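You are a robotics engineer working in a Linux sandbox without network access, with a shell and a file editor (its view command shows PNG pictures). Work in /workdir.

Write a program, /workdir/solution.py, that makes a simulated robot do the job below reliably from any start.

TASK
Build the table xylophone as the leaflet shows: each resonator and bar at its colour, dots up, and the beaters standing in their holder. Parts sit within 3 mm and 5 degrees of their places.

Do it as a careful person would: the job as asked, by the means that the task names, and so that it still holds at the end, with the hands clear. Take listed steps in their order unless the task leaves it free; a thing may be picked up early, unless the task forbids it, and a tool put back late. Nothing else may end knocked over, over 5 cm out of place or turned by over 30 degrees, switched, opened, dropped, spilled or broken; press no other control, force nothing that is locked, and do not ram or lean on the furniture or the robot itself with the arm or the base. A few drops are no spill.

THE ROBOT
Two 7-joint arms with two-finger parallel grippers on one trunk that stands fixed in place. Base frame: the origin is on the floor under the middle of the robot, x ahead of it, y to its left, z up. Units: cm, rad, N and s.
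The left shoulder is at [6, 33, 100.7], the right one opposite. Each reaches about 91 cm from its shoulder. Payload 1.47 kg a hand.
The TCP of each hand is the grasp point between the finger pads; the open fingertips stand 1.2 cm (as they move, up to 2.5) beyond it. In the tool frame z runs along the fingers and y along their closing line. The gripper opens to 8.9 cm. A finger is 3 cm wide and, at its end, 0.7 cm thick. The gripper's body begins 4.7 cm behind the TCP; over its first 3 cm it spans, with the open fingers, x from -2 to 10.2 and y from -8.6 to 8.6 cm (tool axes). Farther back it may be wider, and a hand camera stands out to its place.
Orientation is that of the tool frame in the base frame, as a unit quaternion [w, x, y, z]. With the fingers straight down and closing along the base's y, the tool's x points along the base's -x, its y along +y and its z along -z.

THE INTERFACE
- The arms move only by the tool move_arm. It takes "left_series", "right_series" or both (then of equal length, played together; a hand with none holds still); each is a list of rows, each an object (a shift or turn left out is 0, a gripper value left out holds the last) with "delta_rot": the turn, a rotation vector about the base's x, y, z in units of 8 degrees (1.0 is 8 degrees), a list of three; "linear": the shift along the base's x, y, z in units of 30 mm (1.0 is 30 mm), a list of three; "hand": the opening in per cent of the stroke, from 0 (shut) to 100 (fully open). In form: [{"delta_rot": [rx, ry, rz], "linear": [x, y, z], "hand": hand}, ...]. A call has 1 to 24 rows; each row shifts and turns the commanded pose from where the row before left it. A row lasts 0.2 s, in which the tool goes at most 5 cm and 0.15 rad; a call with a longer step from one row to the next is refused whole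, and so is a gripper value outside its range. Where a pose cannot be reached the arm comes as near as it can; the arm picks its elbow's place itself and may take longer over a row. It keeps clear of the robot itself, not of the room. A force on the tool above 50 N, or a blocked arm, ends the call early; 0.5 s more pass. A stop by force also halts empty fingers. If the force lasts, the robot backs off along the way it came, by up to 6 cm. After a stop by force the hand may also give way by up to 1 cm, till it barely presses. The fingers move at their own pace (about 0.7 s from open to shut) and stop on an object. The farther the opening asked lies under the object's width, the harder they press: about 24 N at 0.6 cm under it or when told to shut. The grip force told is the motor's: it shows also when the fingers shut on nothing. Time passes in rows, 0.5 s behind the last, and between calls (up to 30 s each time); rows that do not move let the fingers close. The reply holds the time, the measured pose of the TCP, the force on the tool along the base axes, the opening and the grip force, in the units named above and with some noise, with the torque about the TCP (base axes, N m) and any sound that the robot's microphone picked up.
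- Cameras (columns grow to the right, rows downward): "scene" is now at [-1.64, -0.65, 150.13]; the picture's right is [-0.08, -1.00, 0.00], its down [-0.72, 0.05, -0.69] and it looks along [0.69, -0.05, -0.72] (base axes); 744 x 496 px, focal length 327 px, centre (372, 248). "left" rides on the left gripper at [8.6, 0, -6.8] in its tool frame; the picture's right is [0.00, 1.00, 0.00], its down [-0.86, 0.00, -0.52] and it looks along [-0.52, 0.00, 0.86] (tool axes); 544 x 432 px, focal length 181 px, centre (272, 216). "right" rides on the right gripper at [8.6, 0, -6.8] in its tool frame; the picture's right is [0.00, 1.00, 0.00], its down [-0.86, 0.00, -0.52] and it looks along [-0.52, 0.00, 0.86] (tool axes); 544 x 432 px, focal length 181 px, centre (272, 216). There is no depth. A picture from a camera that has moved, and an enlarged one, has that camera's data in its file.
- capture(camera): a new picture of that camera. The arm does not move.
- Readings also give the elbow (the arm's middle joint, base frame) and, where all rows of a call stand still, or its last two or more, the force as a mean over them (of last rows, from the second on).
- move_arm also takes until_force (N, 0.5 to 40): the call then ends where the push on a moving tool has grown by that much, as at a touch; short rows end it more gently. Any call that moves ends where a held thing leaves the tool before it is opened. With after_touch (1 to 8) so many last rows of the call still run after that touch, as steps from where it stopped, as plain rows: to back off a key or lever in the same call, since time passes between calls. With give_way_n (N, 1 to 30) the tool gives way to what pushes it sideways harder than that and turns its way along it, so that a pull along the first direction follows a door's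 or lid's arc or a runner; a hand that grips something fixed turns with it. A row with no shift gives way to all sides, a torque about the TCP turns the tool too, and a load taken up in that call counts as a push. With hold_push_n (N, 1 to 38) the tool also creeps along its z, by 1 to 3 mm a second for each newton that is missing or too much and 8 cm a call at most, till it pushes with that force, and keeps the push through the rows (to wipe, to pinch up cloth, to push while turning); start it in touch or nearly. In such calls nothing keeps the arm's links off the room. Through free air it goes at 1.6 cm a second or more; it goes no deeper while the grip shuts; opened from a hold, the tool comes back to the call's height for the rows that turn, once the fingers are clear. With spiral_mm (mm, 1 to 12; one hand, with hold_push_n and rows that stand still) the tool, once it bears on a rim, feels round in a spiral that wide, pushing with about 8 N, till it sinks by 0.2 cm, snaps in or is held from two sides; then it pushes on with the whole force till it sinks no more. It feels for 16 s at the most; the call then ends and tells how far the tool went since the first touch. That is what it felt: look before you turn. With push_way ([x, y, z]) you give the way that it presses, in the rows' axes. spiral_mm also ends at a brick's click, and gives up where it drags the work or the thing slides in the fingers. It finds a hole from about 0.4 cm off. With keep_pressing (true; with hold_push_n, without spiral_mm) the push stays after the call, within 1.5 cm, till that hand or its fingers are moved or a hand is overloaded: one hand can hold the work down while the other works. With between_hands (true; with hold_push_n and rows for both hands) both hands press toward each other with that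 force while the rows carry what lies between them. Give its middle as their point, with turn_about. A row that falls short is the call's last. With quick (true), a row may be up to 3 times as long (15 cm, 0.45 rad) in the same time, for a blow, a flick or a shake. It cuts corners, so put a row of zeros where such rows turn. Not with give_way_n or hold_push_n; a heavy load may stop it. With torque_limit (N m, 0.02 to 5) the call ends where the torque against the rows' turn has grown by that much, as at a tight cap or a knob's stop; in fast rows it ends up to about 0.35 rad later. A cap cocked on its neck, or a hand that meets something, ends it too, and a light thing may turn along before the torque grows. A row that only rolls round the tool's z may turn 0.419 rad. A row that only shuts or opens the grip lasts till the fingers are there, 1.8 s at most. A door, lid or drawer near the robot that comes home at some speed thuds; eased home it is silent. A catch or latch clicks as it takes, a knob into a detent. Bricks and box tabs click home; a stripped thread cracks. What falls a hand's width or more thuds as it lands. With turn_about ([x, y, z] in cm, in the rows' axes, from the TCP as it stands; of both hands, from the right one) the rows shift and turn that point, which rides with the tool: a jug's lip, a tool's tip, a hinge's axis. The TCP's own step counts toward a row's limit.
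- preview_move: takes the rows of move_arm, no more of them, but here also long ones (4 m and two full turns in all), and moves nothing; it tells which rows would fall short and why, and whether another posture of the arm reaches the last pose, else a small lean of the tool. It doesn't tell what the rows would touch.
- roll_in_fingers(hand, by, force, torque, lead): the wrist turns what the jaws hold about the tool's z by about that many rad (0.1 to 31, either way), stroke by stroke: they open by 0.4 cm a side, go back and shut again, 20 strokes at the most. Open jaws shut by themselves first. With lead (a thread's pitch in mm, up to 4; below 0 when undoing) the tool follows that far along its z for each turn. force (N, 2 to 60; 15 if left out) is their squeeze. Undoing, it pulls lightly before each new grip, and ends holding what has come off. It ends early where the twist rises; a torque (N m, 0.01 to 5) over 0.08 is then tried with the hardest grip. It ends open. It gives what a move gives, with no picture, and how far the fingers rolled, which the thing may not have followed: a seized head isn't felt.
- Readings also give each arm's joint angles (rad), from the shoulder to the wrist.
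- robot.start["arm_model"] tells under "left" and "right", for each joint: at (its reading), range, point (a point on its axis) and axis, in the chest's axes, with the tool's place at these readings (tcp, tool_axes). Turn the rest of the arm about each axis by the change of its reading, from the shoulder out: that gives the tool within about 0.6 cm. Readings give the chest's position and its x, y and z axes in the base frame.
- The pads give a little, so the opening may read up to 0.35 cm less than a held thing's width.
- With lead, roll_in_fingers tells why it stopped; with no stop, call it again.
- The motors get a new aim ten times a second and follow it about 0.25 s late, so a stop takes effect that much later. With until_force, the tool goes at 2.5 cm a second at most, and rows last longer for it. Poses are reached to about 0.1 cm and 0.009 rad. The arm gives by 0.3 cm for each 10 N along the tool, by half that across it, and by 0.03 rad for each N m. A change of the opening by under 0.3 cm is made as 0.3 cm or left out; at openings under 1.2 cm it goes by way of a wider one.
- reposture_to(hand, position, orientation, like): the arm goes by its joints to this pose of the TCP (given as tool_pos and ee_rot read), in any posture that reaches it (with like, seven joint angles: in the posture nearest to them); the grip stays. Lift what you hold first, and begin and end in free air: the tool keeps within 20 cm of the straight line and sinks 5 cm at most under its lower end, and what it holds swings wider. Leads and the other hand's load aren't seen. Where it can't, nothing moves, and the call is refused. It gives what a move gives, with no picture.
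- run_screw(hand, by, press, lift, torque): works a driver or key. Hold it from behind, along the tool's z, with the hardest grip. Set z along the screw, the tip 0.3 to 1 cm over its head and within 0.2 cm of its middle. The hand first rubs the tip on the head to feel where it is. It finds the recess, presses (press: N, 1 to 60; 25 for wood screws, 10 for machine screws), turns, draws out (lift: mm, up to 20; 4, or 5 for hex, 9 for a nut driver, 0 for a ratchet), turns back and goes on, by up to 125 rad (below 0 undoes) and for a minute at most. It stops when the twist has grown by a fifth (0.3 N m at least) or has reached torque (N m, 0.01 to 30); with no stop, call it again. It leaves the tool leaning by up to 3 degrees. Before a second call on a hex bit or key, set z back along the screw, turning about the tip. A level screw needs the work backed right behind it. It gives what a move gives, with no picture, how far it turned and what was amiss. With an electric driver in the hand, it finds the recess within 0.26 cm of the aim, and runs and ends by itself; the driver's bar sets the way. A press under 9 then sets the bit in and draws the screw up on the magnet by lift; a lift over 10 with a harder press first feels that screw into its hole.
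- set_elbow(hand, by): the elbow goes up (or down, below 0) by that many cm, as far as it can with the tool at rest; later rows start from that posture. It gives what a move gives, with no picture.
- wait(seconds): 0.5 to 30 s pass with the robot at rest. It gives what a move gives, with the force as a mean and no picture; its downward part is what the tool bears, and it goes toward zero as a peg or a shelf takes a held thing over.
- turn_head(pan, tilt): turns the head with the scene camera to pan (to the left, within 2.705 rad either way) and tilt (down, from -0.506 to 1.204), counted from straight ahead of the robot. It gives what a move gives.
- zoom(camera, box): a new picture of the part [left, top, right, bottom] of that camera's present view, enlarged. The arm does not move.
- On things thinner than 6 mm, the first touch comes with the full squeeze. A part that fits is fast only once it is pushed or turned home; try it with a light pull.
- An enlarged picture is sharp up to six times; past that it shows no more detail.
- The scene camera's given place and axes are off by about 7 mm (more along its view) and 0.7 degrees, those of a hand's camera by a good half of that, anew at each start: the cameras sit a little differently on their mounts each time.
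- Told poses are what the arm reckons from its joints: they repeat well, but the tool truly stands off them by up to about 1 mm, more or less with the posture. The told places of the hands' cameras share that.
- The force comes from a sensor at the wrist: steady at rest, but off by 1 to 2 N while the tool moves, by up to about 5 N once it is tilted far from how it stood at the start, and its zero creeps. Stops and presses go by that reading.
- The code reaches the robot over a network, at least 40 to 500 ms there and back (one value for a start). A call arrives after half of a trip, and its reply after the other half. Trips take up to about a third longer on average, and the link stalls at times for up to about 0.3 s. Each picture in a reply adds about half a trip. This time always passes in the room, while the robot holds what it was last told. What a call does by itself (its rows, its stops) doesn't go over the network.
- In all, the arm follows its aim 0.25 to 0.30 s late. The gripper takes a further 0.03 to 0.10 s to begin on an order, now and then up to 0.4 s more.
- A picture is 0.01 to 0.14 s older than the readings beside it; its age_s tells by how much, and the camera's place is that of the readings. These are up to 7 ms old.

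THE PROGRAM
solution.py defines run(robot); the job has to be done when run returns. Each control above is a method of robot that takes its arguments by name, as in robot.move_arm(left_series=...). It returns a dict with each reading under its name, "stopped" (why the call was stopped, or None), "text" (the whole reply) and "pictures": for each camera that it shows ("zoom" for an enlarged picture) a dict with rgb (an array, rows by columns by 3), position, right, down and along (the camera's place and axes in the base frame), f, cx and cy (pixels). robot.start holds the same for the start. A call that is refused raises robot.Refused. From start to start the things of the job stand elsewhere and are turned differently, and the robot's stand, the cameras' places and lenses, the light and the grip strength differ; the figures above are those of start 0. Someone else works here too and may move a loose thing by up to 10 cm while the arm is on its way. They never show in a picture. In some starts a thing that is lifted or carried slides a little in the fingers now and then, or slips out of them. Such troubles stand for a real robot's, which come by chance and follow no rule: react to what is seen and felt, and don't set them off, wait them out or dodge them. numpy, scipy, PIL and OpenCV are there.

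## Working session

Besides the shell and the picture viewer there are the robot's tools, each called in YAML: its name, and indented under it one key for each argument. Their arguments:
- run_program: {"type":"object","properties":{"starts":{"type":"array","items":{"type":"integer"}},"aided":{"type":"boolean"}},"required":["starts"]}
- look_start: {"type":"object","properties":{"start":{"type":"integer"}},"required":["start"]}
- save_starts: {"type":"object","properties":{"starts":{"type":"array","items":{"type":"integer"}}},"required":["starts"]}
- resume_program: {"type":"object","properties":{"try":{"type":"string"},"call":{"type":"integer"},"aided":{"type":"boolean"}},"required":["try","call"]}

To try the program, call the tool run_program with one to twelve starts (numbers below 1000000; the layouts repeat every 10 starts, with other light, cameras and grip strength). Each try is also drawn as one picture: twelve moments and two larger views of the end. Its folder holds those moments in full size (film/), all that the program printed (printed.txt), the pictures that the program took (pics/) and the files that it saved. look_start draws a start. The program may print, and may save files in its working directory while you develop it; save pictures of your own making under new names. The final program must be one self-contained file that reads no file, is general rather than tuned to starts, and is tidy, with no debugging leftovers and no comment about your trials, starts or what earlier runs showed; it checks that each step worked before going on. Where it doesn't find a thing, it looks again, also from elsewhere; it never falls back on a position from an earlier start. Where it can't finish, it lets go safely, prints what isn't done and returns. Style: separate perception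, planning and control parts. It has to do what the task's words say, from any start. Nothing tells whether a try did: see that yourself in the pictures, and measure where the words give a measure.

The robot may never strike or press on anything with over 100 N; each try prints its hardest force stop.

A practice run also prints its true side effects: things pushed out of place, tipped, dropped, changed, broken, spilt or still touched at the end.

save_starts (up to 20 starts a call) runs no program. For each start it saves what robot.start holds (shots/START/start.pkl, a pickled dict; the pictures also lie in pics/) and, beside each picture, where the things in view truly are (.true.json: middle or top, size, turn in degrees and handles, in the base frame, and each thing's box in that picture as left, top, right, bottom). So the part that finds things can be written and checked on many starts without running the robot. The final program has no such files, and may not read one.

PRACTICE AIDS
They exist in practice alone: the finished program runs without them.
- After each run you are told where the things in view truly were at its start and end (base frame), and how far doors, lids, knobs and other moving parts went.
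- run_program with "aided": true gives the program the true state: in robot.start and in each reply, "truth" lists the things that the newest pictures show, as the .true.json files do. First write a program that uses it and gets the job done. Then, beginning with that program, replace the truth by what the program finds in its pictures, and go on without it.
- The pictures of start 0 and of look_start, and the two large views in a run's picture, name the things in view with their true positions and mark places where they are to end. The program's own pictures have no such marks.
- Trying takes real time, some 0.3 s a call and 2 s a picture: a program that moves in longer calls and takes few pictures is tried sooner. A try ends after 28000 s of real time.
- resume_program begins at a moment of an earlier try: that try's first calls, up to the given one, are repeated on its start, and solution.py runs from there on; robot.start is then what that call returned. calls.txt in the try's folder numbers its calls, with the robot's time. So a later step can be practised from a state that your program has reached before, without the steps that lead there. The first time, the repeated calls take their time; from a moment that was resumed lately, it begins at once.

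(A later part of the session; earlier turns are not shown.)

```bash
cd /workdir/dev; cat src/p2_things.py src/p6_job.py
```

```text
# ======================================================================================
# Models of the things
# ======================================================================================

COLOURS = ("red", "orange", "yellow", "green", "teal", "blue", "purple", "pink")

# Hue and its tolerance, then the ranges of saturation and of brightness (the table's is 1).
PAINTS = {
    "red": (3, 9, 0.62, 1.0, 0.2, 9.0),
    "orange": (24, 5.5, 0.72, 1.0, 0.3, 9.0),
    "yellow": (50, 6.5, 0.52, 1.0, 0.3, 9.0),
    "green": (122, 22, 0.35, 1.0, 0.2, 9.0),
    "teal": (180, 16, 0.4, 1.0, 0.2, 9.0),
    "blue": (219, 14, 0.42, 1.0, 0.2, 9.0),
    "purple": (267, 18, 0.35, 1.0, 0.14, 9.0),
    "pink": (343, 20, 0.2, 0.54, 0.28, 9.0),
    "wood": (38, 7, 0.28, 0.62, 0.55, 9.0),
    "rosewood": (22, 8, 0.3, 0.65, 0.2, 1.1),
    "felt": (0, 9, 0.45, 0.8, 0.25, 1.3),
    "grey": (0, 180, 0.0, 0.18, 0.35, 9.0),
    "dark": (0, 180, 0.0, 1.0, 0.0, 0.35),
}
PAINT_NAMES = list(PAINTS)

# A point of an outline; inward leads from it to the middle of the painted patch.
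EDGE = np.dtype([("point", float, 3), ("along", float, 3), ("inward", float, 3), ("paint", int)])
# Points that show a paint (or, unless present, anything else) where their normals face the eye.
Patch = namedtuple("Patch", "points normals paint present")


def edges(points, along, inward, paint):
    result = np.empty(len(points), EDGE)
    result["point"], result["along"], result["inward"] = points, along, inward
    result["paint"] = PAINT_NAMES.index(paint)
    return result


def moved_edges(pose, outline):
    result = outline.copy()
    result["point"] = moved(pose, outline["point"])
    for field in ("along", "inward"):
        result[field] = outline[field] @ pose[:3, :3].T
    return result


def spokes(count):
    angles = (np.arange(count) + 0.5) * 2 * np.pi / count
    return np.c_[np.cos(angles), np.sin(angles), np.zeros(count)]


def lattice(xs, ys, zs):
    return np.array(list(product(*map(np.atleast_1d, (xs, ys, zs)))), float)


def line_edges(start, end, inward, paint, spacing=0.5):
    count = max(int(norm(end - start) / spacing), 3)
    shares = np.linspace(0, 1, count + 2)[1:-1, None]
    return edges(start + shares * (end - start), unit(end - start), inward, paint)


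def ring_edges(eye, centre, radius, paint, count=16, outside=False):
    """A circle on a face that looks up, with the paint inside or outside it; none at a grazing view."""
    out = spokes(count if unit(eye - centre)[2] > 0.3 else 0)
    return edges(centre + radius * out, np.cross(Z, out), (radius if outside else -radius) * out, paint)


def silhouette(eye, solid, paint, spacing=0.5):
    """The outline of a solid as the eye sees it."""
    eye, half, found = moved(inv(solid.pose), eye), solid.half, []
    if solid.round:
        radius, out = half[0], spokes(int(12 * half[0] / spacing))
        for side in (-1, 1):
            rim = out[(out @ eye > radius) != (side * eye[2] > half[2])]
            points = radius * rim + side * half[2] * Z
            found.append(edges(points, np.cross(Z, rim), -points, paint))
            if norm(eye[:2]) > 1.05 * radius:
                angle = np.arctan2(eye[1], eye[0]) + side * np.arccos(radius / norm(eye[:2]))
                flank = radius * np.array([np.cos(angle), np.sin(angle), 0])
                found.append(line_edges(flank - half * Z, flank + half * Z, -flank, paint, spacing))
    else:
        for axis, first, second in product(range(3), (-1, 1), (-1, 1)):
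            signs = np.roll([0, first, second], axis)
            if (signs * eye > half).sum() == 1:
                reach = half * (signs == 0)
                found.append(line_edges(signs * half - reach, signs * half + reach, -signs * half, paint, spacing))
    return moved_edges(solid.pose, np.concatenate(found or [np.empty(0, EDGE)]))


def ball_edges(eye, radius, paint):
    towards, sine = unit(eye), radius / norm(eye)
    across = unit(np.cross(towards, np.eye(3)[np.abs(towards).argmin()]))
    out = spokes(32) @ np.array([across, np.cross(towards, across), towards])
    points = radius * (sine * towards + np.sqrt(1 - sine ** 2) * out)
    return edges(points, np.cross(towards, out), -points, paint)


def yawed(rest, yaws):
    return [turn(Z, yaw) @ rest for yaw in yaws]


class Thing:
    """A rigid thing whose pose is kept relative to its holder: None, the frame or an arm.

    Each kind gives its solids, its outline, the patches that tell it from other things, key
    points with their paints (the last for when it isn't upright), and its rests: how it can
    lie on a table at height zero, the usual way first. A part also gives:
    lays           the rests, turned in various ways, in which it may be put down on its way
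    halfway        those in which it is put down first when it is overturned
    twists         the turns about its z that leave it as it was
    mating_points  where it first meets its seat
    entry          how far above its seat it begins to engage
    hold           how far it must have engaged to be let go
    drop           from how high above its seat it may be let go
    held_doubt     how far off it may be in the fingers, and seated_doubt in its seat
    seated_gap     how far from its seat it may be seen and still count as seated
    least_cover    which share of its outline must show against the table
    """

    seated_doubt, seated_gap, hold, least_cover = (0.3, 0.3, 0.05, 0.2, 0.2, 2.0), 0.28, 0.8, 0.2

    def __init__(self, name, kind=None):
        self.name, self.kind, self.holder, self.local = name, kind or name, None, None

    @property
    def pose(self):
        return self.local if self.holder is None else self.holder.pose @ self.local

    @property
    def middle(self):
        return self.solids[0].pose[:3, 3]

    def put(self, pose, holder=None):
        """Notes where it is; a pose of None means that it is lost."""
        self.holder = holder
        self.local = pose if holder is None else inv(holder.pose) @ pose

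    def forget(self):
        self.holder = self.local = None

    def leaning(self, table_height):
        """Whether it lies in none of its rests, but on or against something."""
        return not any(abs(self.pose[2, 3] - table_height - rest[2, 3]) < 0.35
                       and abs(np.arccos(np.clip(self.pose[2, 2], -1, 1)) - np.arccos(rest[2, 2])) < 0.05
                       for rest in self.rests)

    def overturned(self):
        """Whether the hand can't turn far enough to right it in one go."""
        return self.pose[2, 2] < -0.5

    def named_pose(self, pose):
        """Of the poses that can't be told apart in a picture, the one to take it for."""
        return pose

    def like(self, pose, model):
        """Of all the poses that look the same as pose, the one nearest to the model."""
        relative = inv(pose) @ model
        angle = np.degrees(np.arctan2(relative[1, 0] - relative[0, 1], relative[0, 0] + relative[1, 1]))
        period = 360 / len(self.twists)
        return pose @ turn(Z, angle if period < 90 else period * round(angle / period))


class Frame(Thing):
    """Origin: top of the deck, amid the row of holes; x points away, y towards the red end."""

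    HEIGHT, SPACING, DOT_X = 9.44, 4.2, 2.5
    POSTS = ((5.66, 17.39), (3.84, -17.39))
    HOLDER_HOLE, HOLDER_DEPTH = np.array([3.6, -21.1, -3.0]), 5.0

    def __init__(self):
        super().__init__("frame")
        self.deck = box((-7.38, 7.38), (-19.0, 19.0), (-0.62, 0))
        self.solids = [self.deck, box((-7.3, 7.3), (-18.6, 18.6), (-8.3, -0.62)),
                       box((-7.8, 7.8), (-23.0, 19.4), (-self.HEIGHT, -8.3)),
                       box((-6.0, 6.0), (-22.6, -19.6), (-8.3, self.HOLDER_HOLE[2]))]
        self.solids += [cylinder(0.3, (0, 1.28), side * x, y) for x, y in self.POSTS for side in (-1, 1)]
        self.patches = [Patch(lattice((-self.DOT_X, self.DOT_X), self.slot(k), 0), Z, colour, True)
                        for k, colour in enumerate(COLOURS)]
        self.patches.append(Patch(lattice((-6.8, 6.8), np.linspace(-18, 18, 7), 0), Z, "wood", True))
        self.keys = [(np.array([self.DOT_X, self.slot(4), 0]), COLOURS[4])]
        self.rests, self.twists = [shift(z=self.HEIGHT)], (0,)
        self.leaflet_space = posed(shift(12.5) @ turn(Y, 12), [box((0, 25), (-30, 30), (0, 32))])

    @classmethod
    def slot(cls, index):
        return (3.5 - index) * cls.SPACING

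    def outline(self, eye):
        found = [silhouette(eye, self.deck, "wood", 1.0)]
        for side in (-1, 1):
            found.append(ring_edges(eye, self.HOLDER_HOLE * (side, 1, 1), 0.5, "dark", 40))
            found += [ring_edges(eye, np.array([side * self.DOT_X, self.slot(k), 0]), 0.5, colour)
                      for k, colour in enumerate(COLOURS)]
        return np.concatenate(found)


class Resonator(Thing):
    """Origin: middle of the collar's top; z points up."""

    LENGTHS = (8.2, 7.3, 6.5, 6.1, 5.4, 4.8, 4.3, 4.0)
    RADIUS, TUBE, MOUTH, COLLAR = 1.74, 1.4, 1.26, 1.4
    held_doubt = (0.3, 0.1, 0.06, 0.3, 0.5, 0.3)

    def __init__(self, index):
        super().__init__(f"{COLOURS[index]} resonator")
        self.index, self.colour, self.length = index, COLOURS[index], self.LENGTHS[index]
        self.solids = [cylinder(self.RADIUS, (-self.COLLAR, -0.06)), cylinder(self.TUBE, (-self.length, -self.COLLAR))]
        out = spokes(16)
        self.patches = [Patch(1.5 * out, Z, self.colour, True), Patch(0.8 * out, Z, self.colour, False),
                        Patch(self.RADIUS * out - 0.3 * Z, out, self.colour, True),
                        Patch(self.RADIUS * out - 1.1 * Z, out, self.colour, True),
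                        Patch(2.4 * out + 0.8 * Z, None, self.colour, False),
                        Patch(self.TUBE * out - (self.length - 0.5) * Z, out, "grey", True),
                        Patch(self.TUBE * out - (self.COLLAR + 0.9) * Z, out, self.colour, False),
                        Patch(0.8 * out - self.length * Z, -Z, "grey", True)]
        self.keys = [(np.array([1.6, 0, -0.3]), self.colour)]
        slope = np.degrees(np.arctan2(self.RADIUS - self.TUBE, self.length - self.COLLAR))
        self.rests = [shift(z=self.length), shift(z=self.RADIUS + 0.08) @ turn(Y, slope - 90), turn(X, 180)]
        self.lays = self.rests[:1] + yawed(self.rests[1], range(-80, 81, 40))
        self.halfway = yawed(self.rests[1], range(0, 360, 30))
        self.twists, self.entry = range(0, 360, 10), self.length - self.COLLAR
        self.drop = min(self.entry - 0.8, 2.6)

    def mating_points(self):
        return np.array([-self.length * Z])

    def outline(self, eye):
        """The collar's underside isn't painted, so the collar is outlined as if seen from no lower."""
        level = np.maximum(eye, (-np.inf, -np.inf, 0.01 - self.COLLAR))
        return np.concatenate([silhouette(level, self.solids[0], self.colour, 0.3),
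                               silhouette(eye, self.solids[1], "grey"),
                               ring_edges(eye, np.zeros(3), self.MOUTH, self.colour, 32, outside=True)])


class Rail(Thing):
    """Origin: middle of the underside; y runs along it."""

    HALF_LENGTH, HALF_WIDTH, WOOD, FELT, TOP = 18.4, 0.8, 1.7, 1.85, 4.08
    HOLE_Y, PIN_SPACING, PIN = 17.415, 4.206, 0.2
    held_doubt = (0.3, 0.1, 0.2, 0.2, 1.0, 1.0)

    def __init__(self, number):
        super().__init__(f"pin rail {number + 1}", "pin rail")
        self.solids = [box((-self.HALF_WIDTH, self.HALF_WIDTH), (-self.HALF_LENGTH, self.HALF_LENGTH), (0, self.WOOD)),
                       box((-0.74, 0.74), (-16.6, 16.6), (self.WOOD, self.FELT))]
        self.solids += [cylinder(self.PIN, (self.FELT, self.TOP), y=(k - 3.5) * self.PIN_SPACING) for k in range(8)]
        ys = np.arange(-3, 4) * self.PIN_SPACING
        self.patches = [Patch(lattice(0, np.r_[ys, -16, 16], self.FELT), Z, "felt", True),
                        Patch(lattice((-0.55, 0.55), (-17.9, -17.1, 17.1, 17.9), self.WOOD), Z, "wood", True),
                        Patch(lattice(0, (-19.2, 19.2), self.WOOD), Z, "felt", False)]
        self.patches += [Patch(lattice(side * self.HALF_WIDTH, ys * 1.4, 0.8), side * X, "wood", True) for side in (-1, 1)]
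        self.patches.append(Patch(lattice(0, ys * 1.3, 0), -Z, "wood", True))
        self.keys = [(self.FELT * Z, "felt"), (self.WOOD / 2 * Z, "wood")]
        self.rests = [np.eye(4), shift(z=self.HALF_WIDTH) @ turn(Y, -90)]
        self.lays = yawed(self.rests[0], (-15, 0, 15))
        self.halfway = [shift(z=0.3) @ turn(Y, tilt) @ lay for tilt in (-22, 22) for lay in self.lays]
        self.twists, self.entry, self.drop = (0, 180), 1.3, 0.15

    def overturned(self):
        return self.pose[2, 2] < 0.5

    def mating_points(self):
        return lattice(0, (-self.HOLE_Y, self.HOLE_Y), 0)

    def outline(self, eye):
        wood = silhouette(eye, self.solids[0], "wood")
        beside_felt = (wood["point"][:, 2] > self.WOOD - 0.01) & (np.abs(wood["point"][:, 1]) < 16.7)
        found = [wood[~beside_felt], silhouette(eye, self.solids[1], "felt")]
        found += [silhouette(eye, pin, "grey", 0.4) for pin in self.solids[2:]]
        found += [ring_edges(eye, np.array([0, y, self.WOOD]), 0.37, "wood", outside=True)
                  for y in (-self.HOLE_Y, self.HOLE_Y)]
        return np.concatenate(found)


class Bar(Thing):
    """Origin: middle of the dot; x runs along it, away from the player."""

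    HALF_WIDTH, THICKNESS, DOT = 1.6, 1.4, 1.17
    held_doubt, least_cover = (0.3, 0.1, 0.2, 0.3, 1.5, 0.3), 0.58

    def __init__(self, index):
        super().__init__(f"{COLOURS[index]} bar")
        self.index, self.colour = index, COLOURS[index]
        half = self.half_length = 10.0 - 0.4 * index
        self.hole_x = 0.552 * half
        self.solids = [box((-half, half), (-self.HALF_WIDTH, self.HALF_WIDTH), (-self.THICKNESS, 0))]
        ends = box((half - 2, half + 1), (-self.HALF_WIDTH - 1, self.HALF_WIDTH + 1), (-self.THICKNESS - 1, -0.2))
        self.keep_out = [ends] + posed(turn(Z, 180), [ends])
        xs = np.array([-half + 0.5, -0.72 * half, -2.2, 2.2, 0.72 * half, half - 0.5])
        self.patches = [Patch(0.92 * spokes(12), Z, self.colour, True),
                        Patch(lattice(xs, (-1.1, 1.1), 0), Z, "rosewood", True),
                        Patch(0.92 * spokes(12) - self.THICKNESS * Z, -Z, "rosewood", True),
                        Patch(lattice(xs, (-1.1, 1.1), -self.THICKNESS), -Z, "rosewood", True)]
        self.patches += [Patch(lattice(xs, side * self.HALF_WIDTH, -0.7), side * Y, "rosewood", True) for side in (-1, 1)]
        self.keys = [(0.92 * Y, self.colour), (np.array([2.5, 0, -self.THICKNESS / 2]), "rosewood")]
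        self.rests = [shift(z=self.THICKNESS), turn(X, 180), shift(z=self.HALF_WIDTH) @ turn(X, 90), shift(z=half) @ turn(Y, 90)]
        self.lays, self.halfway = yawed(self.rests[0], range(-45, 46, 15)), yawed(self.rests[3], range(0, 360, 30))
        self.twists, self.entry, self.drop = (0,), Rail.TOP - Rail.FELT, 0.45
< truncated lines 299-522 >
...         sightings += [(frame_marks(world, view, frame.pose), None), (finger_marks(view, arm.pose, arm.width), arm.pose)]
        self.cameras.mounts[hand], pose = calibrate(sightings, levelled(frame.pose), (2, 2, 2, 0.03, 0.03, 2))
        world.stand_frame(pose)

    def calibrate_scene(self):
        world, known = self.world, self.world.frame.pose
        view, = self.cameras.scene([known[:3, 3]])
        self.sight_frame(view, UNCALIBRATED)
        self.cameras.mounts["scene"], _ = calibrate([(frame_marks(world, view, world.frame.pose), None)], known, [1e-3] * 6)
        world.stand_frame(known)

    def get_bearings(self):
        """Finds the frame and calibrates all cameras on it."""
        self.park(*HANDS)
        self.find_frame()
        for hand in HANDS:
            self.calibrate_hand(hand)
        self.park(*HANDS)
        self.calibrate_scene()

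    def look_for_lost(self, views):
        world = self.world
        for part in world.lost():
            part.put(search(world, part, views, [world.table_height]))

    def check_seat(self, part, view):
        """Notes a part that the view shows in its seat, else counts it as lost; tells whether it is seated."""
        world = self.world
        self.sight_frame(view)
        if (pose := seated_pose(world, part, view)) is not None:
            world.note_seated(part, pose)
        else:
            part.forget()
        return part in world.seated

    def visit_seat(self, part):
        hand, pose = seat_viewpoint(self.world, part)
        view, = self.visit(hand, [pose])
        self.check_seat(part, view)
        return view

    def survey(self, due=()):
        """Checks where the loose parts are and looks for the lost ones; those that are due may be in their seats."""
        world = self.world
        self.park(*HANDS)
        views = self.cameras.scene(TABLE_POINTS)
        with suppress(Setback):
            self.sight_frame(views[0])
        for part in world.loose():
            part.put(confirm(world, part, views))
        strays = world.lost()
        self.look_for_lost(views)
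        for pan, tilt in HEAD_POSES[1:]:
            if world.lost():
                self.look_for_lost(self.cameras.scene(TABLE_POINTS, pan, tilt))
        close_views = [self.visit_seat(part) for part in due if part in world.lost()]
        for arm in self.arms.values():
            if any(part in due for part in world.lost()):
                for view in self.visit(arm.hand, search_poses(world.table_height, arm.side)):
                    self.look_for_lost([view])
                    close_views.append(view)
        for part in due:
            if part in world.lost():
                part.put(search_leaning(world, part, views, close_views))
        for part in world.loose():
            if part in strays and (due or abs(part.pose[2, 2] - part.rests[0][2, 2]) > 0.1):
                with suppress(Setback):
                    self.examine(part)

    def examine(self, part):
        """Looks from two sides at a part that has strayed, since one view can't tell how it lies."""
        world, middle = self.world, moved(part.pose, part.middle)
        hand, poses = stray_viewpoints(world, middle)
        views = [self.cameras.close_up(hand, view, middle, 2.5) for view in self.visit(hand, poses)]
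        pose = search_closely(world, part, views)
        part.put(search_leaning(world, part, views) if pose is None else pose)

    def inspect(self):
        """Looks over the bars and beaters, and from close by at any that isn't plainly in its seat."""
        world = self.world
        self.park(*HANDS)
        view, = self.cameras.scene([world.frame.pose[:3, 3]])
        self.sight_frame(view)
        for part in [part for part in world.bars + world.beaters if seated_pose(world, part, view) is None]:
            del world.seated[part]
            part.forget()
            self.visit_seat(part)

    def watch(self, arm, part, neighbours):
        """Looks anew at a part that the hand is heading for; tells whether things are much as they were."""
        world, view = self.world, self.cameras.look(arm.hand)
        others = [other for other in world.loose() if other is not part and in_plain_view(world, other, view)]
        for thing in [part] + others * neighbours:
            pose = follow_loose(world, thing, view)
            if pose is not None:
                distance, angle = gap_between(thing.like(pose, thing.pose), thing.pose)
                thing.put(pose if distance < 1.0 and angle < 10 else None)
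            elif thing is part:
                part.forget()
            if thing in world.lost():
                return False
        return True

    # ---- Moving a part

    def take(self, arm, plan):
        part, grasp = plan.part, plan.grasp
        planned, in_hand = plan.carry[0] @ inv(grasp.pose), inv(grasp.pose)
        self.set_out(plan.hand, plan.approach[0], plan.joints)
        arm.go(plan.approach[1:], opening=plan.opening)
        for close in (False, True):
            if not self.watch(arm, part, neighbours=not close):
                raise Setback("things aren't where they were")
            target = part.like(part.pose, planned) @ inv(in_hand)
            arm.align(above(target, 2.5), np.zeros((1, 3)), min((plan.opening - grasp.width) / 5, 0.15) if close else 0.3)
        if isinstance(part, Beater):
            arm.lower(arm.pose[2, 3] - target[2, 3] - 0.4)
            arm.lower(0.9, 3.0, (0.1, 1.0))
            arm.go([above(arm.aim, 0.15)], CAREFUL)
        else:
            arm.lower(arm.pose[2, 3] - target[2, 3], pace=(0.4, 1.0))
        if arm.pose[2, 3] > target[2, 3] + 0.45:
            raise Setback(f"the fingers met something beside the {part.name}")
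        arm.grip(grasp.width - 1.0)
        if not -0.45 < arm.width - grasp.width < 0.3:
            arm.grip(plan.opening)
            raise Setback(f"the fingers didn't get the {part.name}")
        held = inv(arm.pose) @ part.like(part.pose, planned)
        centred = np.r_[0, (in_hand - held)[1, 3], 0, 0, 0, 0]
        self.gripped = nudged(held, centred)
        part.put(arm.pose @ self.gripped, arm)

    def holds(self, arm, plan):
        return arm.width > plan.grasp.width - 0.5

    def sight_held(self, arm, plan, *views):
        pose = follow_held(self.world, plan.part, views, arm.pose @ self.gripped) if self.holds(arm, plan) else None
        if pose is None:
            raise Setback(f"the {plan.part.name} isn't in the fingers as it was")
        plan.part.put(pose, arm)
        distance, angle = gap_between(plan.part.local, self.gripped)
        if distance > 0.2 or angle > 2:
            self.gripped = plan.part.local

    def tool_for(self, part, goal):
        """The tool's pose that brings the held part to the goal."""
        return part.like(goal, part.pose) @ inv(part.local)

    def aim(self, arm, plan):
        """Looks at the held part and the frame from close by; gives the tool's pose that seats the part."""
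        world, part = self.world, plan.part
        for _ in range(4):
            view = self.cameras.look(arm.hand)
            self.sight_held(arm, plan, view)
            self.sight_frame(view)
            seated = self.tool_for(part, world.seat(part))
            hover = raised(seated, part.entry + 0.45)
            station = lookout(world, part, hover, moved(inv(arm.pose), view.eye))
            if gap_between(arm.pose, station)[0] < (0.8 if station is hover else 1.6):
                break
            arm.go([station], CAREFUL)
        return self.aim_closely(arm, plan, view) if isinstance(part, Beater) else seated

    def aim_closely(self, arm, plan, view):
        """The same for a beater, from a close-up. A stick that grazes the rim swings towards the hand, hence the lead."""
        world, beater = self.world, plan.part
        tip, = moved(beater.pose, beater.mating_points())
        close_up = self.cameras.close_up(arm.hand, view, tip)
        self.sight_held(arm, plan, view, close_up)
        world.frame.put(follow_hole(world, beater, close_up))
        lead = 0.08 * unit((tip - view.eye) * (1, 1, 0))
        return shift(*lead) @ self.tool_for(beater, world.seat(beater))

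    def insert(self, arm, plan):
        """Lowers the held part into its seat, as far as the hand has room to let go; gives the opening."""
        world, part, misses = self.world, plan.part, []
        while len(misses) < MOST_MISSES:
            seated = self.aim(arm, plan)
            hover, points = raised(seated, part.entry + 0.45), moved(part.local, part.mating_points())
            arm.align(shift(*next_offset(misses)) @ hover, points, 0.07)
            misses.append((moved(arm.pose, points) - moved(hover, points)).mean(axis=0))
            release = release_for(world.obstacles([part]), seated, plan.grasp, part.drop)
            height, opening, _ = release or (part.drop, plan.grasp.openings[-1], 0)
            left = arm.lower(arm.pose[2, 3] - seated[2, 3] - height)
            expected, view = part.pose, self.cameras.look(arm.hand)
            self.sight_held(arm, plan, view)
            seat = part.like(world.seat(part), part.pose)
            errors = moved(part.pose, part.mating_points()) - moved(seat, part.mating_points())
            if max(left + height, errors[:, 2].max()) < max(height + 0.3, part.entry - part.hold):
                return opening
            if isinstance(part, Beater):
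                rim = moved(seat, part.mating_points())[0, 2] + part.entry
                self.gripped = inv(arm.pose) @ by_touch(part, expected, view.eye, rim)
            arm.go([raised(arm.aim, hover[2, 3] - arm.pose[2, 3] + 0.3)], CAREFUL)
        raise Setback(f"the {part.name} doesn't go in")

    def fit(self, arm, plan):
        world, part = self.world, plan.part
        arm.grip(self.insert(arm, plan))
        part.put(part.like(world.seat(part), part.pose))
        for rise in (5.0, 3.0):
            arm.go([raised(arm.aim, rise)], CAREFUL)
            if self.check_seat(part, self.cameras.look(arm.hand)):
                return
        raise Setback(f"the {part.name} isn't in its seat")

    def lay(self, arm, plan, spot):
        """Sets the held part down on a spot of the table that the hand is above, and lets go."""
        part = plan.part
        with suppress(Setback):
            self.sight_held(arm, plan, self.cameras.look(arm.hand))
        arm.follow([above(self.tool_for(part, spot), 0.8)], CAREFUL)
        arm.lower(1.4, 3.0, (0.12, 1.0))
        part.put(part.like(spot, part.pose))
        arm.grip(plan.opening)
        arm.go([above(arm.aim, 4.0)], CAREFUL)
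        self.watch(arm, part, neighbours=False)

    def put_back(self, arm, plan):
        """Takes a part that is still held back the way it came; failing that, sets it down on the spot."""
        *way, last = plan.carry[1:-1]
        rise = above(arm.aim, max(last[2, 3] - arm.pose[2, 3], 0))
        if self.holds(arm, plan) and arm.follow([rise, *way[::-1], above(plan.carry[0], 2.0)], CAREFUL):
            return self.lay(arm, plan, plan.carry[0] @ inv(plan.grasp.pose))
        if self.holds(arm, plan):
            arm.lower(arm.pose[2, 3] - self.world.table_height, 3.0)
            arm.grip(plan.opening)
        plan.part.forget()

    def carry_out(self, plan):
        arm, part = self.arms[plan.hand], plan.part
        try:
            self.take(arm, plan)
            arm.go([above(arm.aim, 2.0)], CAREFUL)
            arm.go(plan.carry[1:-1] + [above(plan.carry[-1], 1.2 + (part.entry if plan.spot is None else 0))])
            if plan.spot is None:
                self.fit(arm, plan)
            else:
                self.lay(arm, plan, plan.spot)
        finally:
            if part.holder is arm:
                self.put_back(arm, plan)

    # ---- The steps of the leaflet

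    def complete(self, step):
        """Seats all parts of a step, and looks over the table anew after each setback."""
        world, failed, unsure = self.world, [], False
        for _ in range(2 * len(step) + 2 * MOST_SETBACKS):
            plan = None
            try:
                if unsure or any(part in step for part in world.lost()):
                    self.survey(step)
                if all(part in world.seated for part in step):
                    return
                known = [part for part in world.loose() if part in step]
                plan = known and plan_next(world, self.chains, known, self.area, failed)
                if not plan and unsure:
                    break
                unsure = not plan
                if plan:
                    self.carry_out(plan)
                    failed = [other for other in failed if other.part is not plan.part]
            except Setback as setback:
                print(f"Trying again: {setback}.")
                failed, unsure = failed + [plan] * bool(plan), True
        raise Stuck("no way was found for the " + " and the ".join(part.name for part in step if part not in world.seated))

    def clear_overhang(self):
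        """Moves the beaters that would be hard to get at once the bars are on."""
        world = self.world
        for beater in world.beaters:
            for _ in range(3):
                try:
                    if beater in world.loose() and (plan := plan_ahead(world, self.chains, beater, self.area)):
                        self.carry_out(plan)
                    break
                except Setback as setback:
                    print(f"Trying again: {setback}.")
                    self.survey()

    def get_ready(self):
        for _ in range(3):
            try:
                self.get_bearings()
                self.survey()
                corners = [moved(part.pose, skin(part.solids[0], 9))[:, :2] for part in [self.world.frame] + self.world.loose()]
                self.area = cv2.convexHull(np.concatenate(corners).astype(np.float32))
                return
            except Setback as setback:
                print(f"Trying again: {setback}.")
        raise Stuck("the robot can't get its bearings")

    def build(self):
        world = self.world
        self.get_ready()
        for step in (world.resonators[:4], world.resonators[4:], world.rails):
            self.complete(step)
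        self.clear_overhang()
        for _ in range(3):
            for step in (world.bars[:4], world.bars[4:], world.beaters):
                self.complete(step)
            self.inspect()
            if len(world.seated) == len(world.parts):
                return


def run(robot):
    builder = Builder(robot)
    try:
        builder.build()
    except (Stuck, Setback) as reason:
        print(f"Stopped: {reason}.")
    with suppress(Setback):
        builder.park(*HANDS)
    missing = [part.name for part in builder.world.parts if part not in builder.world.seated]
    print("Not in place: " + ", ".join(missing) if missing else "The xylophone is built.")
```

```bash
cd /workdir/dev; sed -n 298,442p src/p2_things.py; sed -n 1,82p src/p6_job.py
```

```text
        self.twists, self.entry, self.drop = (0,), Rail.TOP - Rail.FELT, 0.45

    def overturned(self):
        return self.pose[2, 2] < 0.5 and abs(self.pose[2, 0]) < 0.7

    def named_pose(self, pose):
        """Its x is taken to point away, so that the letter reads right; on end, to point down."""
        return pose @ turn(Z, 180) if pose[0, 0] - 2 * round(pose[2, 0]) < 0 else pose

    def mating_points(self):
        return lattice((-self.hole_x, self.hole_x), 0, -self.THICKNESS)

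    def outline(self, eye):
        found = [silhouette(eye, self.solids[0], "rosewood", 0.3), ring_edges(eye, np.zeros(3), self.DOT, self.colour, 40)]
        for face, side in product((np.eye(4), shift(z=-self.THICKNESS) @ turn(X, 180)), (-1, 1)):
            found.append(moved_edges(face, ring_edges(moved(face, eye), side * self.hole_x * X, 0.33, "dark")))
        return np.concatenate(found)


class Beater(Thing):
    """Origin: middle of the ball; the stick runs down -z."""

    BALL, STICK, LENGTH = 1.1, 0.4, 19.05
    held_doubt = (0.1, 0.1, 0.12, 0.4, 1.0, 0.1)
    seated_doubt, seated_gap, hold = (0.5, 0.5, 0.5, 2.0, 2.0, 1.0), 1.3, 2.5

    def __init__(self, number):
        super().__init__(f"beater {number + 1}", "beater")
        self.solids = [cylinder(self.STICK, (-self.LENGTH, -self.BALL)), cylinder(0.9, (-0.9, 0.9))]
        self.patches = [Patch(0.5 * np.r_[np.eye(3), -np.eye(3)], None, "blue", True),
                        Patch(lattice(0, 0, np.linspace(-18.3, -2.5, 16)), None, "wood", True),
                        Patch(lattice(0, (-1.1, 1.1), np.linspace(-18.3, -2.5, 8)), None, "wood", False)]
        self.keys = [(np.zeros(3), "blue")]
        slope = np.degrees(np.arcsin((self.BALL - self.STICK) / self.LENGTH))
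        self.rests = [shift(z=self.BALL) @ turn(Y, slope - 90)]
        self.lays = self.halfway = yawed(self.rests[0], range(-80, 81, 20))
        self.twists, self.entry, self.drop = np.arange(0, 360, 7.5), Frame.HOLDER_DEPTH, 1.5

    def mating_points(self):
        return np.array([-self.LENGTH * Z])

    def outline(self, eye):
        return np.concatenate([silhouette(eye, self.solids[0], "wood", 0.3), ball_edges(eye, self.BALL, "blue")])


def finger_tip(width):
    """How far the fingertips stand beyond the TCP at an opening."""
    return np.sqrt(5.5 ** 2 - (width / 2 - 0.9) ** 2) - 3.0


def link(start, end, depth, thickness):
    """A bar of the finger linkage between two points (y, z) of the tool frame."""
    start, end = np.r_[0, start], np.r_[0, end]
    pose = shift(*(start + end) / 2) @ turn(X, np.degrees(np.arctan2(*(end - start)[:0:-1])))
    return Solid(pose, np.array([depth, norm(end - start) + thickness, thickness]) / 2, False)


@lru_cache(maxsize=None)
def gripper(width):
    """The solids of the fingers and of the rest of the hand at an opening, in the tool frame."""
    tip, half = finger_tip(width), width / 2
    elbow = (half + 4.2 - 0.9 * (width / 8.9) ** 4, tip - 7.5)
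    finger = [box((-1.5, 1.5), (half, half + 0.7), (tip - 5.0, tip)),
              box((-1.0, 1.0), (half + 0.7, half + 1.2), (tip - 4.0, tip - 0.9))]
    linkage = [link((half + 0.9, tip - 4.6), elbow, 2.8, 1.3), link(elbow, (4.5, -10.5), 2.0, 1.2),
               link((half + 0.9, tip - 4.8), (1.6, -7.5), 2.8, 1.2)]
    body = [box((-3.0, 3.0), (-5.1, 5.1), (-8.0, -4.7)), box((-3.75, 3.75), (-5.1, 5.1), (-15.0, -8.0)),
            box((-5.6, -3.2), (-2.0, 2.0), (-12.0, -8.4)), cylinder(4.5, (-26.0, -15.0)),
            box((3.7, 10.8), (-1.4, 1.4), (-12.0, -7.0))]
    mirror = turn(Z, 180)
    return finger + posed(mirror, finger), linkage + posed(mirror, linkage) + body


def finger_outline(width):
    """The edges of the finger pads that the hand's own camera sees, in the tool frame."""
    tip, inner, outer = finger_tip(width) - 0.11, width / 2 + 0.03, width / 2 + 0.79
    lines = [((-1.48, inner, tip - 3.0), (-1.48, inner, tip - 0.2), (1, 1, 0)),
             ((-1.3, inner, tip), (1.3, inner, tip), (0, 1, -1)),
             ((1.48, inner + 0.1, tip), (1.48, outer - 0.15, tip), (-1, 0, -1)),
             ((1.48, outer, tip - 0.1), (1.48, outer, tip - 0.8), (-1, -1, 0))]
    return np.concatenate([line_edges(*np.array(line) * (1, side, 1), "dark", 0.15)
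                           for line in lines for side in (-1, 1)])


class World:
    """All that is known about the table: its height and where each thing is."""

    def __init__(self):
        self.table_height, self.frame = None, Frame()
        self.resonators, self.bars = [Resonator(k) for k in range(8)], [Bar(k) for k in range(8)]
        self.rails, self.beaters = [Rail(0), Rail(1)], [Beater(0), Beater(1)]
        self.parts = self.resonators + self.rails + self.bars + self.beaters
        self.seated = {}

    def loose(self):
        return [part for part in self.parts if part.local is not None and part.holder is None]

    def stand_frame(self, pose):
        self.frame.put(levelled(pose))
        self.table_height = pose[2, 3] - Frame.HEIGHT

    def note_seated(self, part, pose):
        self.seated[part] = self.side_for(part)
        part.put(pose, self.frame)

    def lost(self):
        return [part for part in self.parts if part.local is None]

    def solids(self, but=(), grow=0.0):
        things = [thing for thing in [self.frame] + self.parts if thing.local is not None and thing not in but]
        return [solid for thing in things for solid in posed(thing.pose, thing.solids, grow)]

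    def obstacles(self, but=(), ahead=False):
        """What the hands keep clear of; or, looking ahead, what they will once all bars are on.

        Seated bars count as centred on their pins, since they give way that far.
        """
        table = box((45, 115), (-150, 150), (self.table_height - 4, self.table_height))
        bars = [bar for bar in self.bars if ahead or bar in self.seated]
        solids = self.solids([*but, *bars]) + posed(self.frame.pose, self.frame.leaflet_space) + [table]
        return Solids(solids + [solid for bar in bars for solid in posed(self.seat(bar), bar.solids + bar.keep_out)])

    def side_for(self, part):
        """The seat that a rail or beater takes: 1 for the far one, which comes first, else -1."""
        if part in self.seated:
            return self.seated[part]
        return -1 if any(type(other) is type(part) and side > 0 for other, side in self.seated.items()) else 1

    def seat(self, part):
        """The pose in which a part belongs on the frame."""
        frame, side = self.frame, self.side_for(part)
        if isinstance(part, Resonator):
            local = shift(0, frame.slot(part.index), part.COLLAR)
        elif isinstance(part, Rail):
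            (x_red, y_red), (x_pink, y_pink) = frame.POSTS
            local = shift(side * (x_red + x_pink) / 2) @ turn(Z, -side * np.degrees(np.arctan2(x_red - x_pink, y_red - y_pink)))
        elif isinstance(part, Bar):
            pin = np.array([0, (3.5 - part.index) * Rail.PIN_SPACING, Rail.FELT])
            pins = [moved(rail.local, pin * (1, np.sign(rail.local[1, 1]), 1)) for rail in self.rails]
            near, far = sorted(pins, key=lambda point: point[0])
            local = shift(*(near + far)[:2] / 2, Rail.FELT + part.THICKNESS) @ turn(Z, heading(far - near))
        else:
            local = shift(*frame.HOLDER_HOLE * (side, 1, 1) + (part.LENGTH - frame.HOLDER_DEPTH) * Z)
        return frame.pose @ local



# ======================================================================================
# The job
# ======================================================================================

TABLE_POINTS = [(68, y, USUAL_TABLE_HEIGHT + 2) for y in (0, 38, -38)]
HEAD_POSES = ((0.0, 0.8), (0.35, 0.65), (-0.35, 0.9))
MOST_MISSES, MOST_SETBACKS = 12, 7


class Stuck(Exception):
    """The job can't be finished."""


class Builder:
    def __init__(self, robot):
        self.link, self.world = Link(robot), World()
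        self.arms = {hand: Arm(self.link, hand) for hand in HANDS}
        self.cameras = Cameras(self.link, self.arms, self.world)
        chest = np.array(robot.start["chest position"])
        self.chains = {hand: Chain(robot.start["arm_model"][hand], chest) for hand in HANDS}
        self.area = self.gripped = None

    # ---- Getting about

    def withdraw(self, arm):
        pose = arm.pose
        if not arm.parked and self.world.table_height and gap_between(pose, ready_above(pose, self.world.table_height))[0] > 3:
            if not arm.follow(way_out(self.world, pose, arm.width)):
                arm.follow([ready_above(arm.pose, self.world.table_height)], CAREFUL)

    def park(self, *hands):
        for arm in map(self.arms.get, hands):
            if not arm.parked:
                self.withdraw(arm)
                arm.park()

    def set_out(self, hand, pose, joints):
        """Clears the other hand away and takes this one to a ready pose, in the given posture."""
        self.park(*[other for other in HANDS if other != hand])
        self.withdraw(self.arms[hand])
        self.arms[hand].reposture(pose, joints)
        return self.arms[hand]

    def visit(self, hand, poses):
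        """Views of the open hand's camera from each of the poses."""
        waypoints = [ready_above(poses[0], self.world.table_height)] + poses
        joints = self.chains[hand].posture_for(waypoints, self.world.obstacles())
        if joints is None:
            raise Setback(f"the {hand} arm can't get to its viewpoints")
        arm = self.set_out(hand, waypoints[0], joints)
        for pose in poses:
            arm.go([pose], opening=STROKE)
            yield self.cameras.look(hand)

    # ---- Finding things

    def sight_frame(self, view, doubt=STANDING):
        pose = follow_frame(self.world, view, doubt)
        if pose is None:
            raise Setback("the frame isn't where it was")
        self.world.frame.put(pose)

    def find_frame(self):
        """Looks for the bare frame, which also gives the table's height."""
        world = self.world
        for pan, tilt in HEAD_POSES:
            views = self.cameras.scene(TABLE_POINTS[:1], pan, tilt)
            pose = search(world, world.frame, views, USUAL_TABLE_HEIGHT + np.arange(-9, 10, 1.5), UNCALIBRATED)
            if pose is not None:
                return world.stand_frame(pose)
        raise Setback("the frame isn't to be seen")

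    def calibrate_hand(self, hand):
        """Finds how the hand's camera sits on its mount, and where the frame is as it sees it."""
        world, frame, arm, sightings = self.world, self.world.frame, self.arms[hand], []
        for view in self.visit(hand, viewpoints(frame.pose, arm.side)):
            self.sight_frame(view, UNCALIBRATED)
            sightings += [(frame_marks(world, view, frame.pose), None), (finger_marks(view, arm.pose, arm.width), arm.pose)]
        self.cameras.mounts[hand], pose = calibrate(sightings, levelled(frame.pose), (2, 2, 2, 0.03, 0.03, 2))
        world.stand_frame(pose)
```

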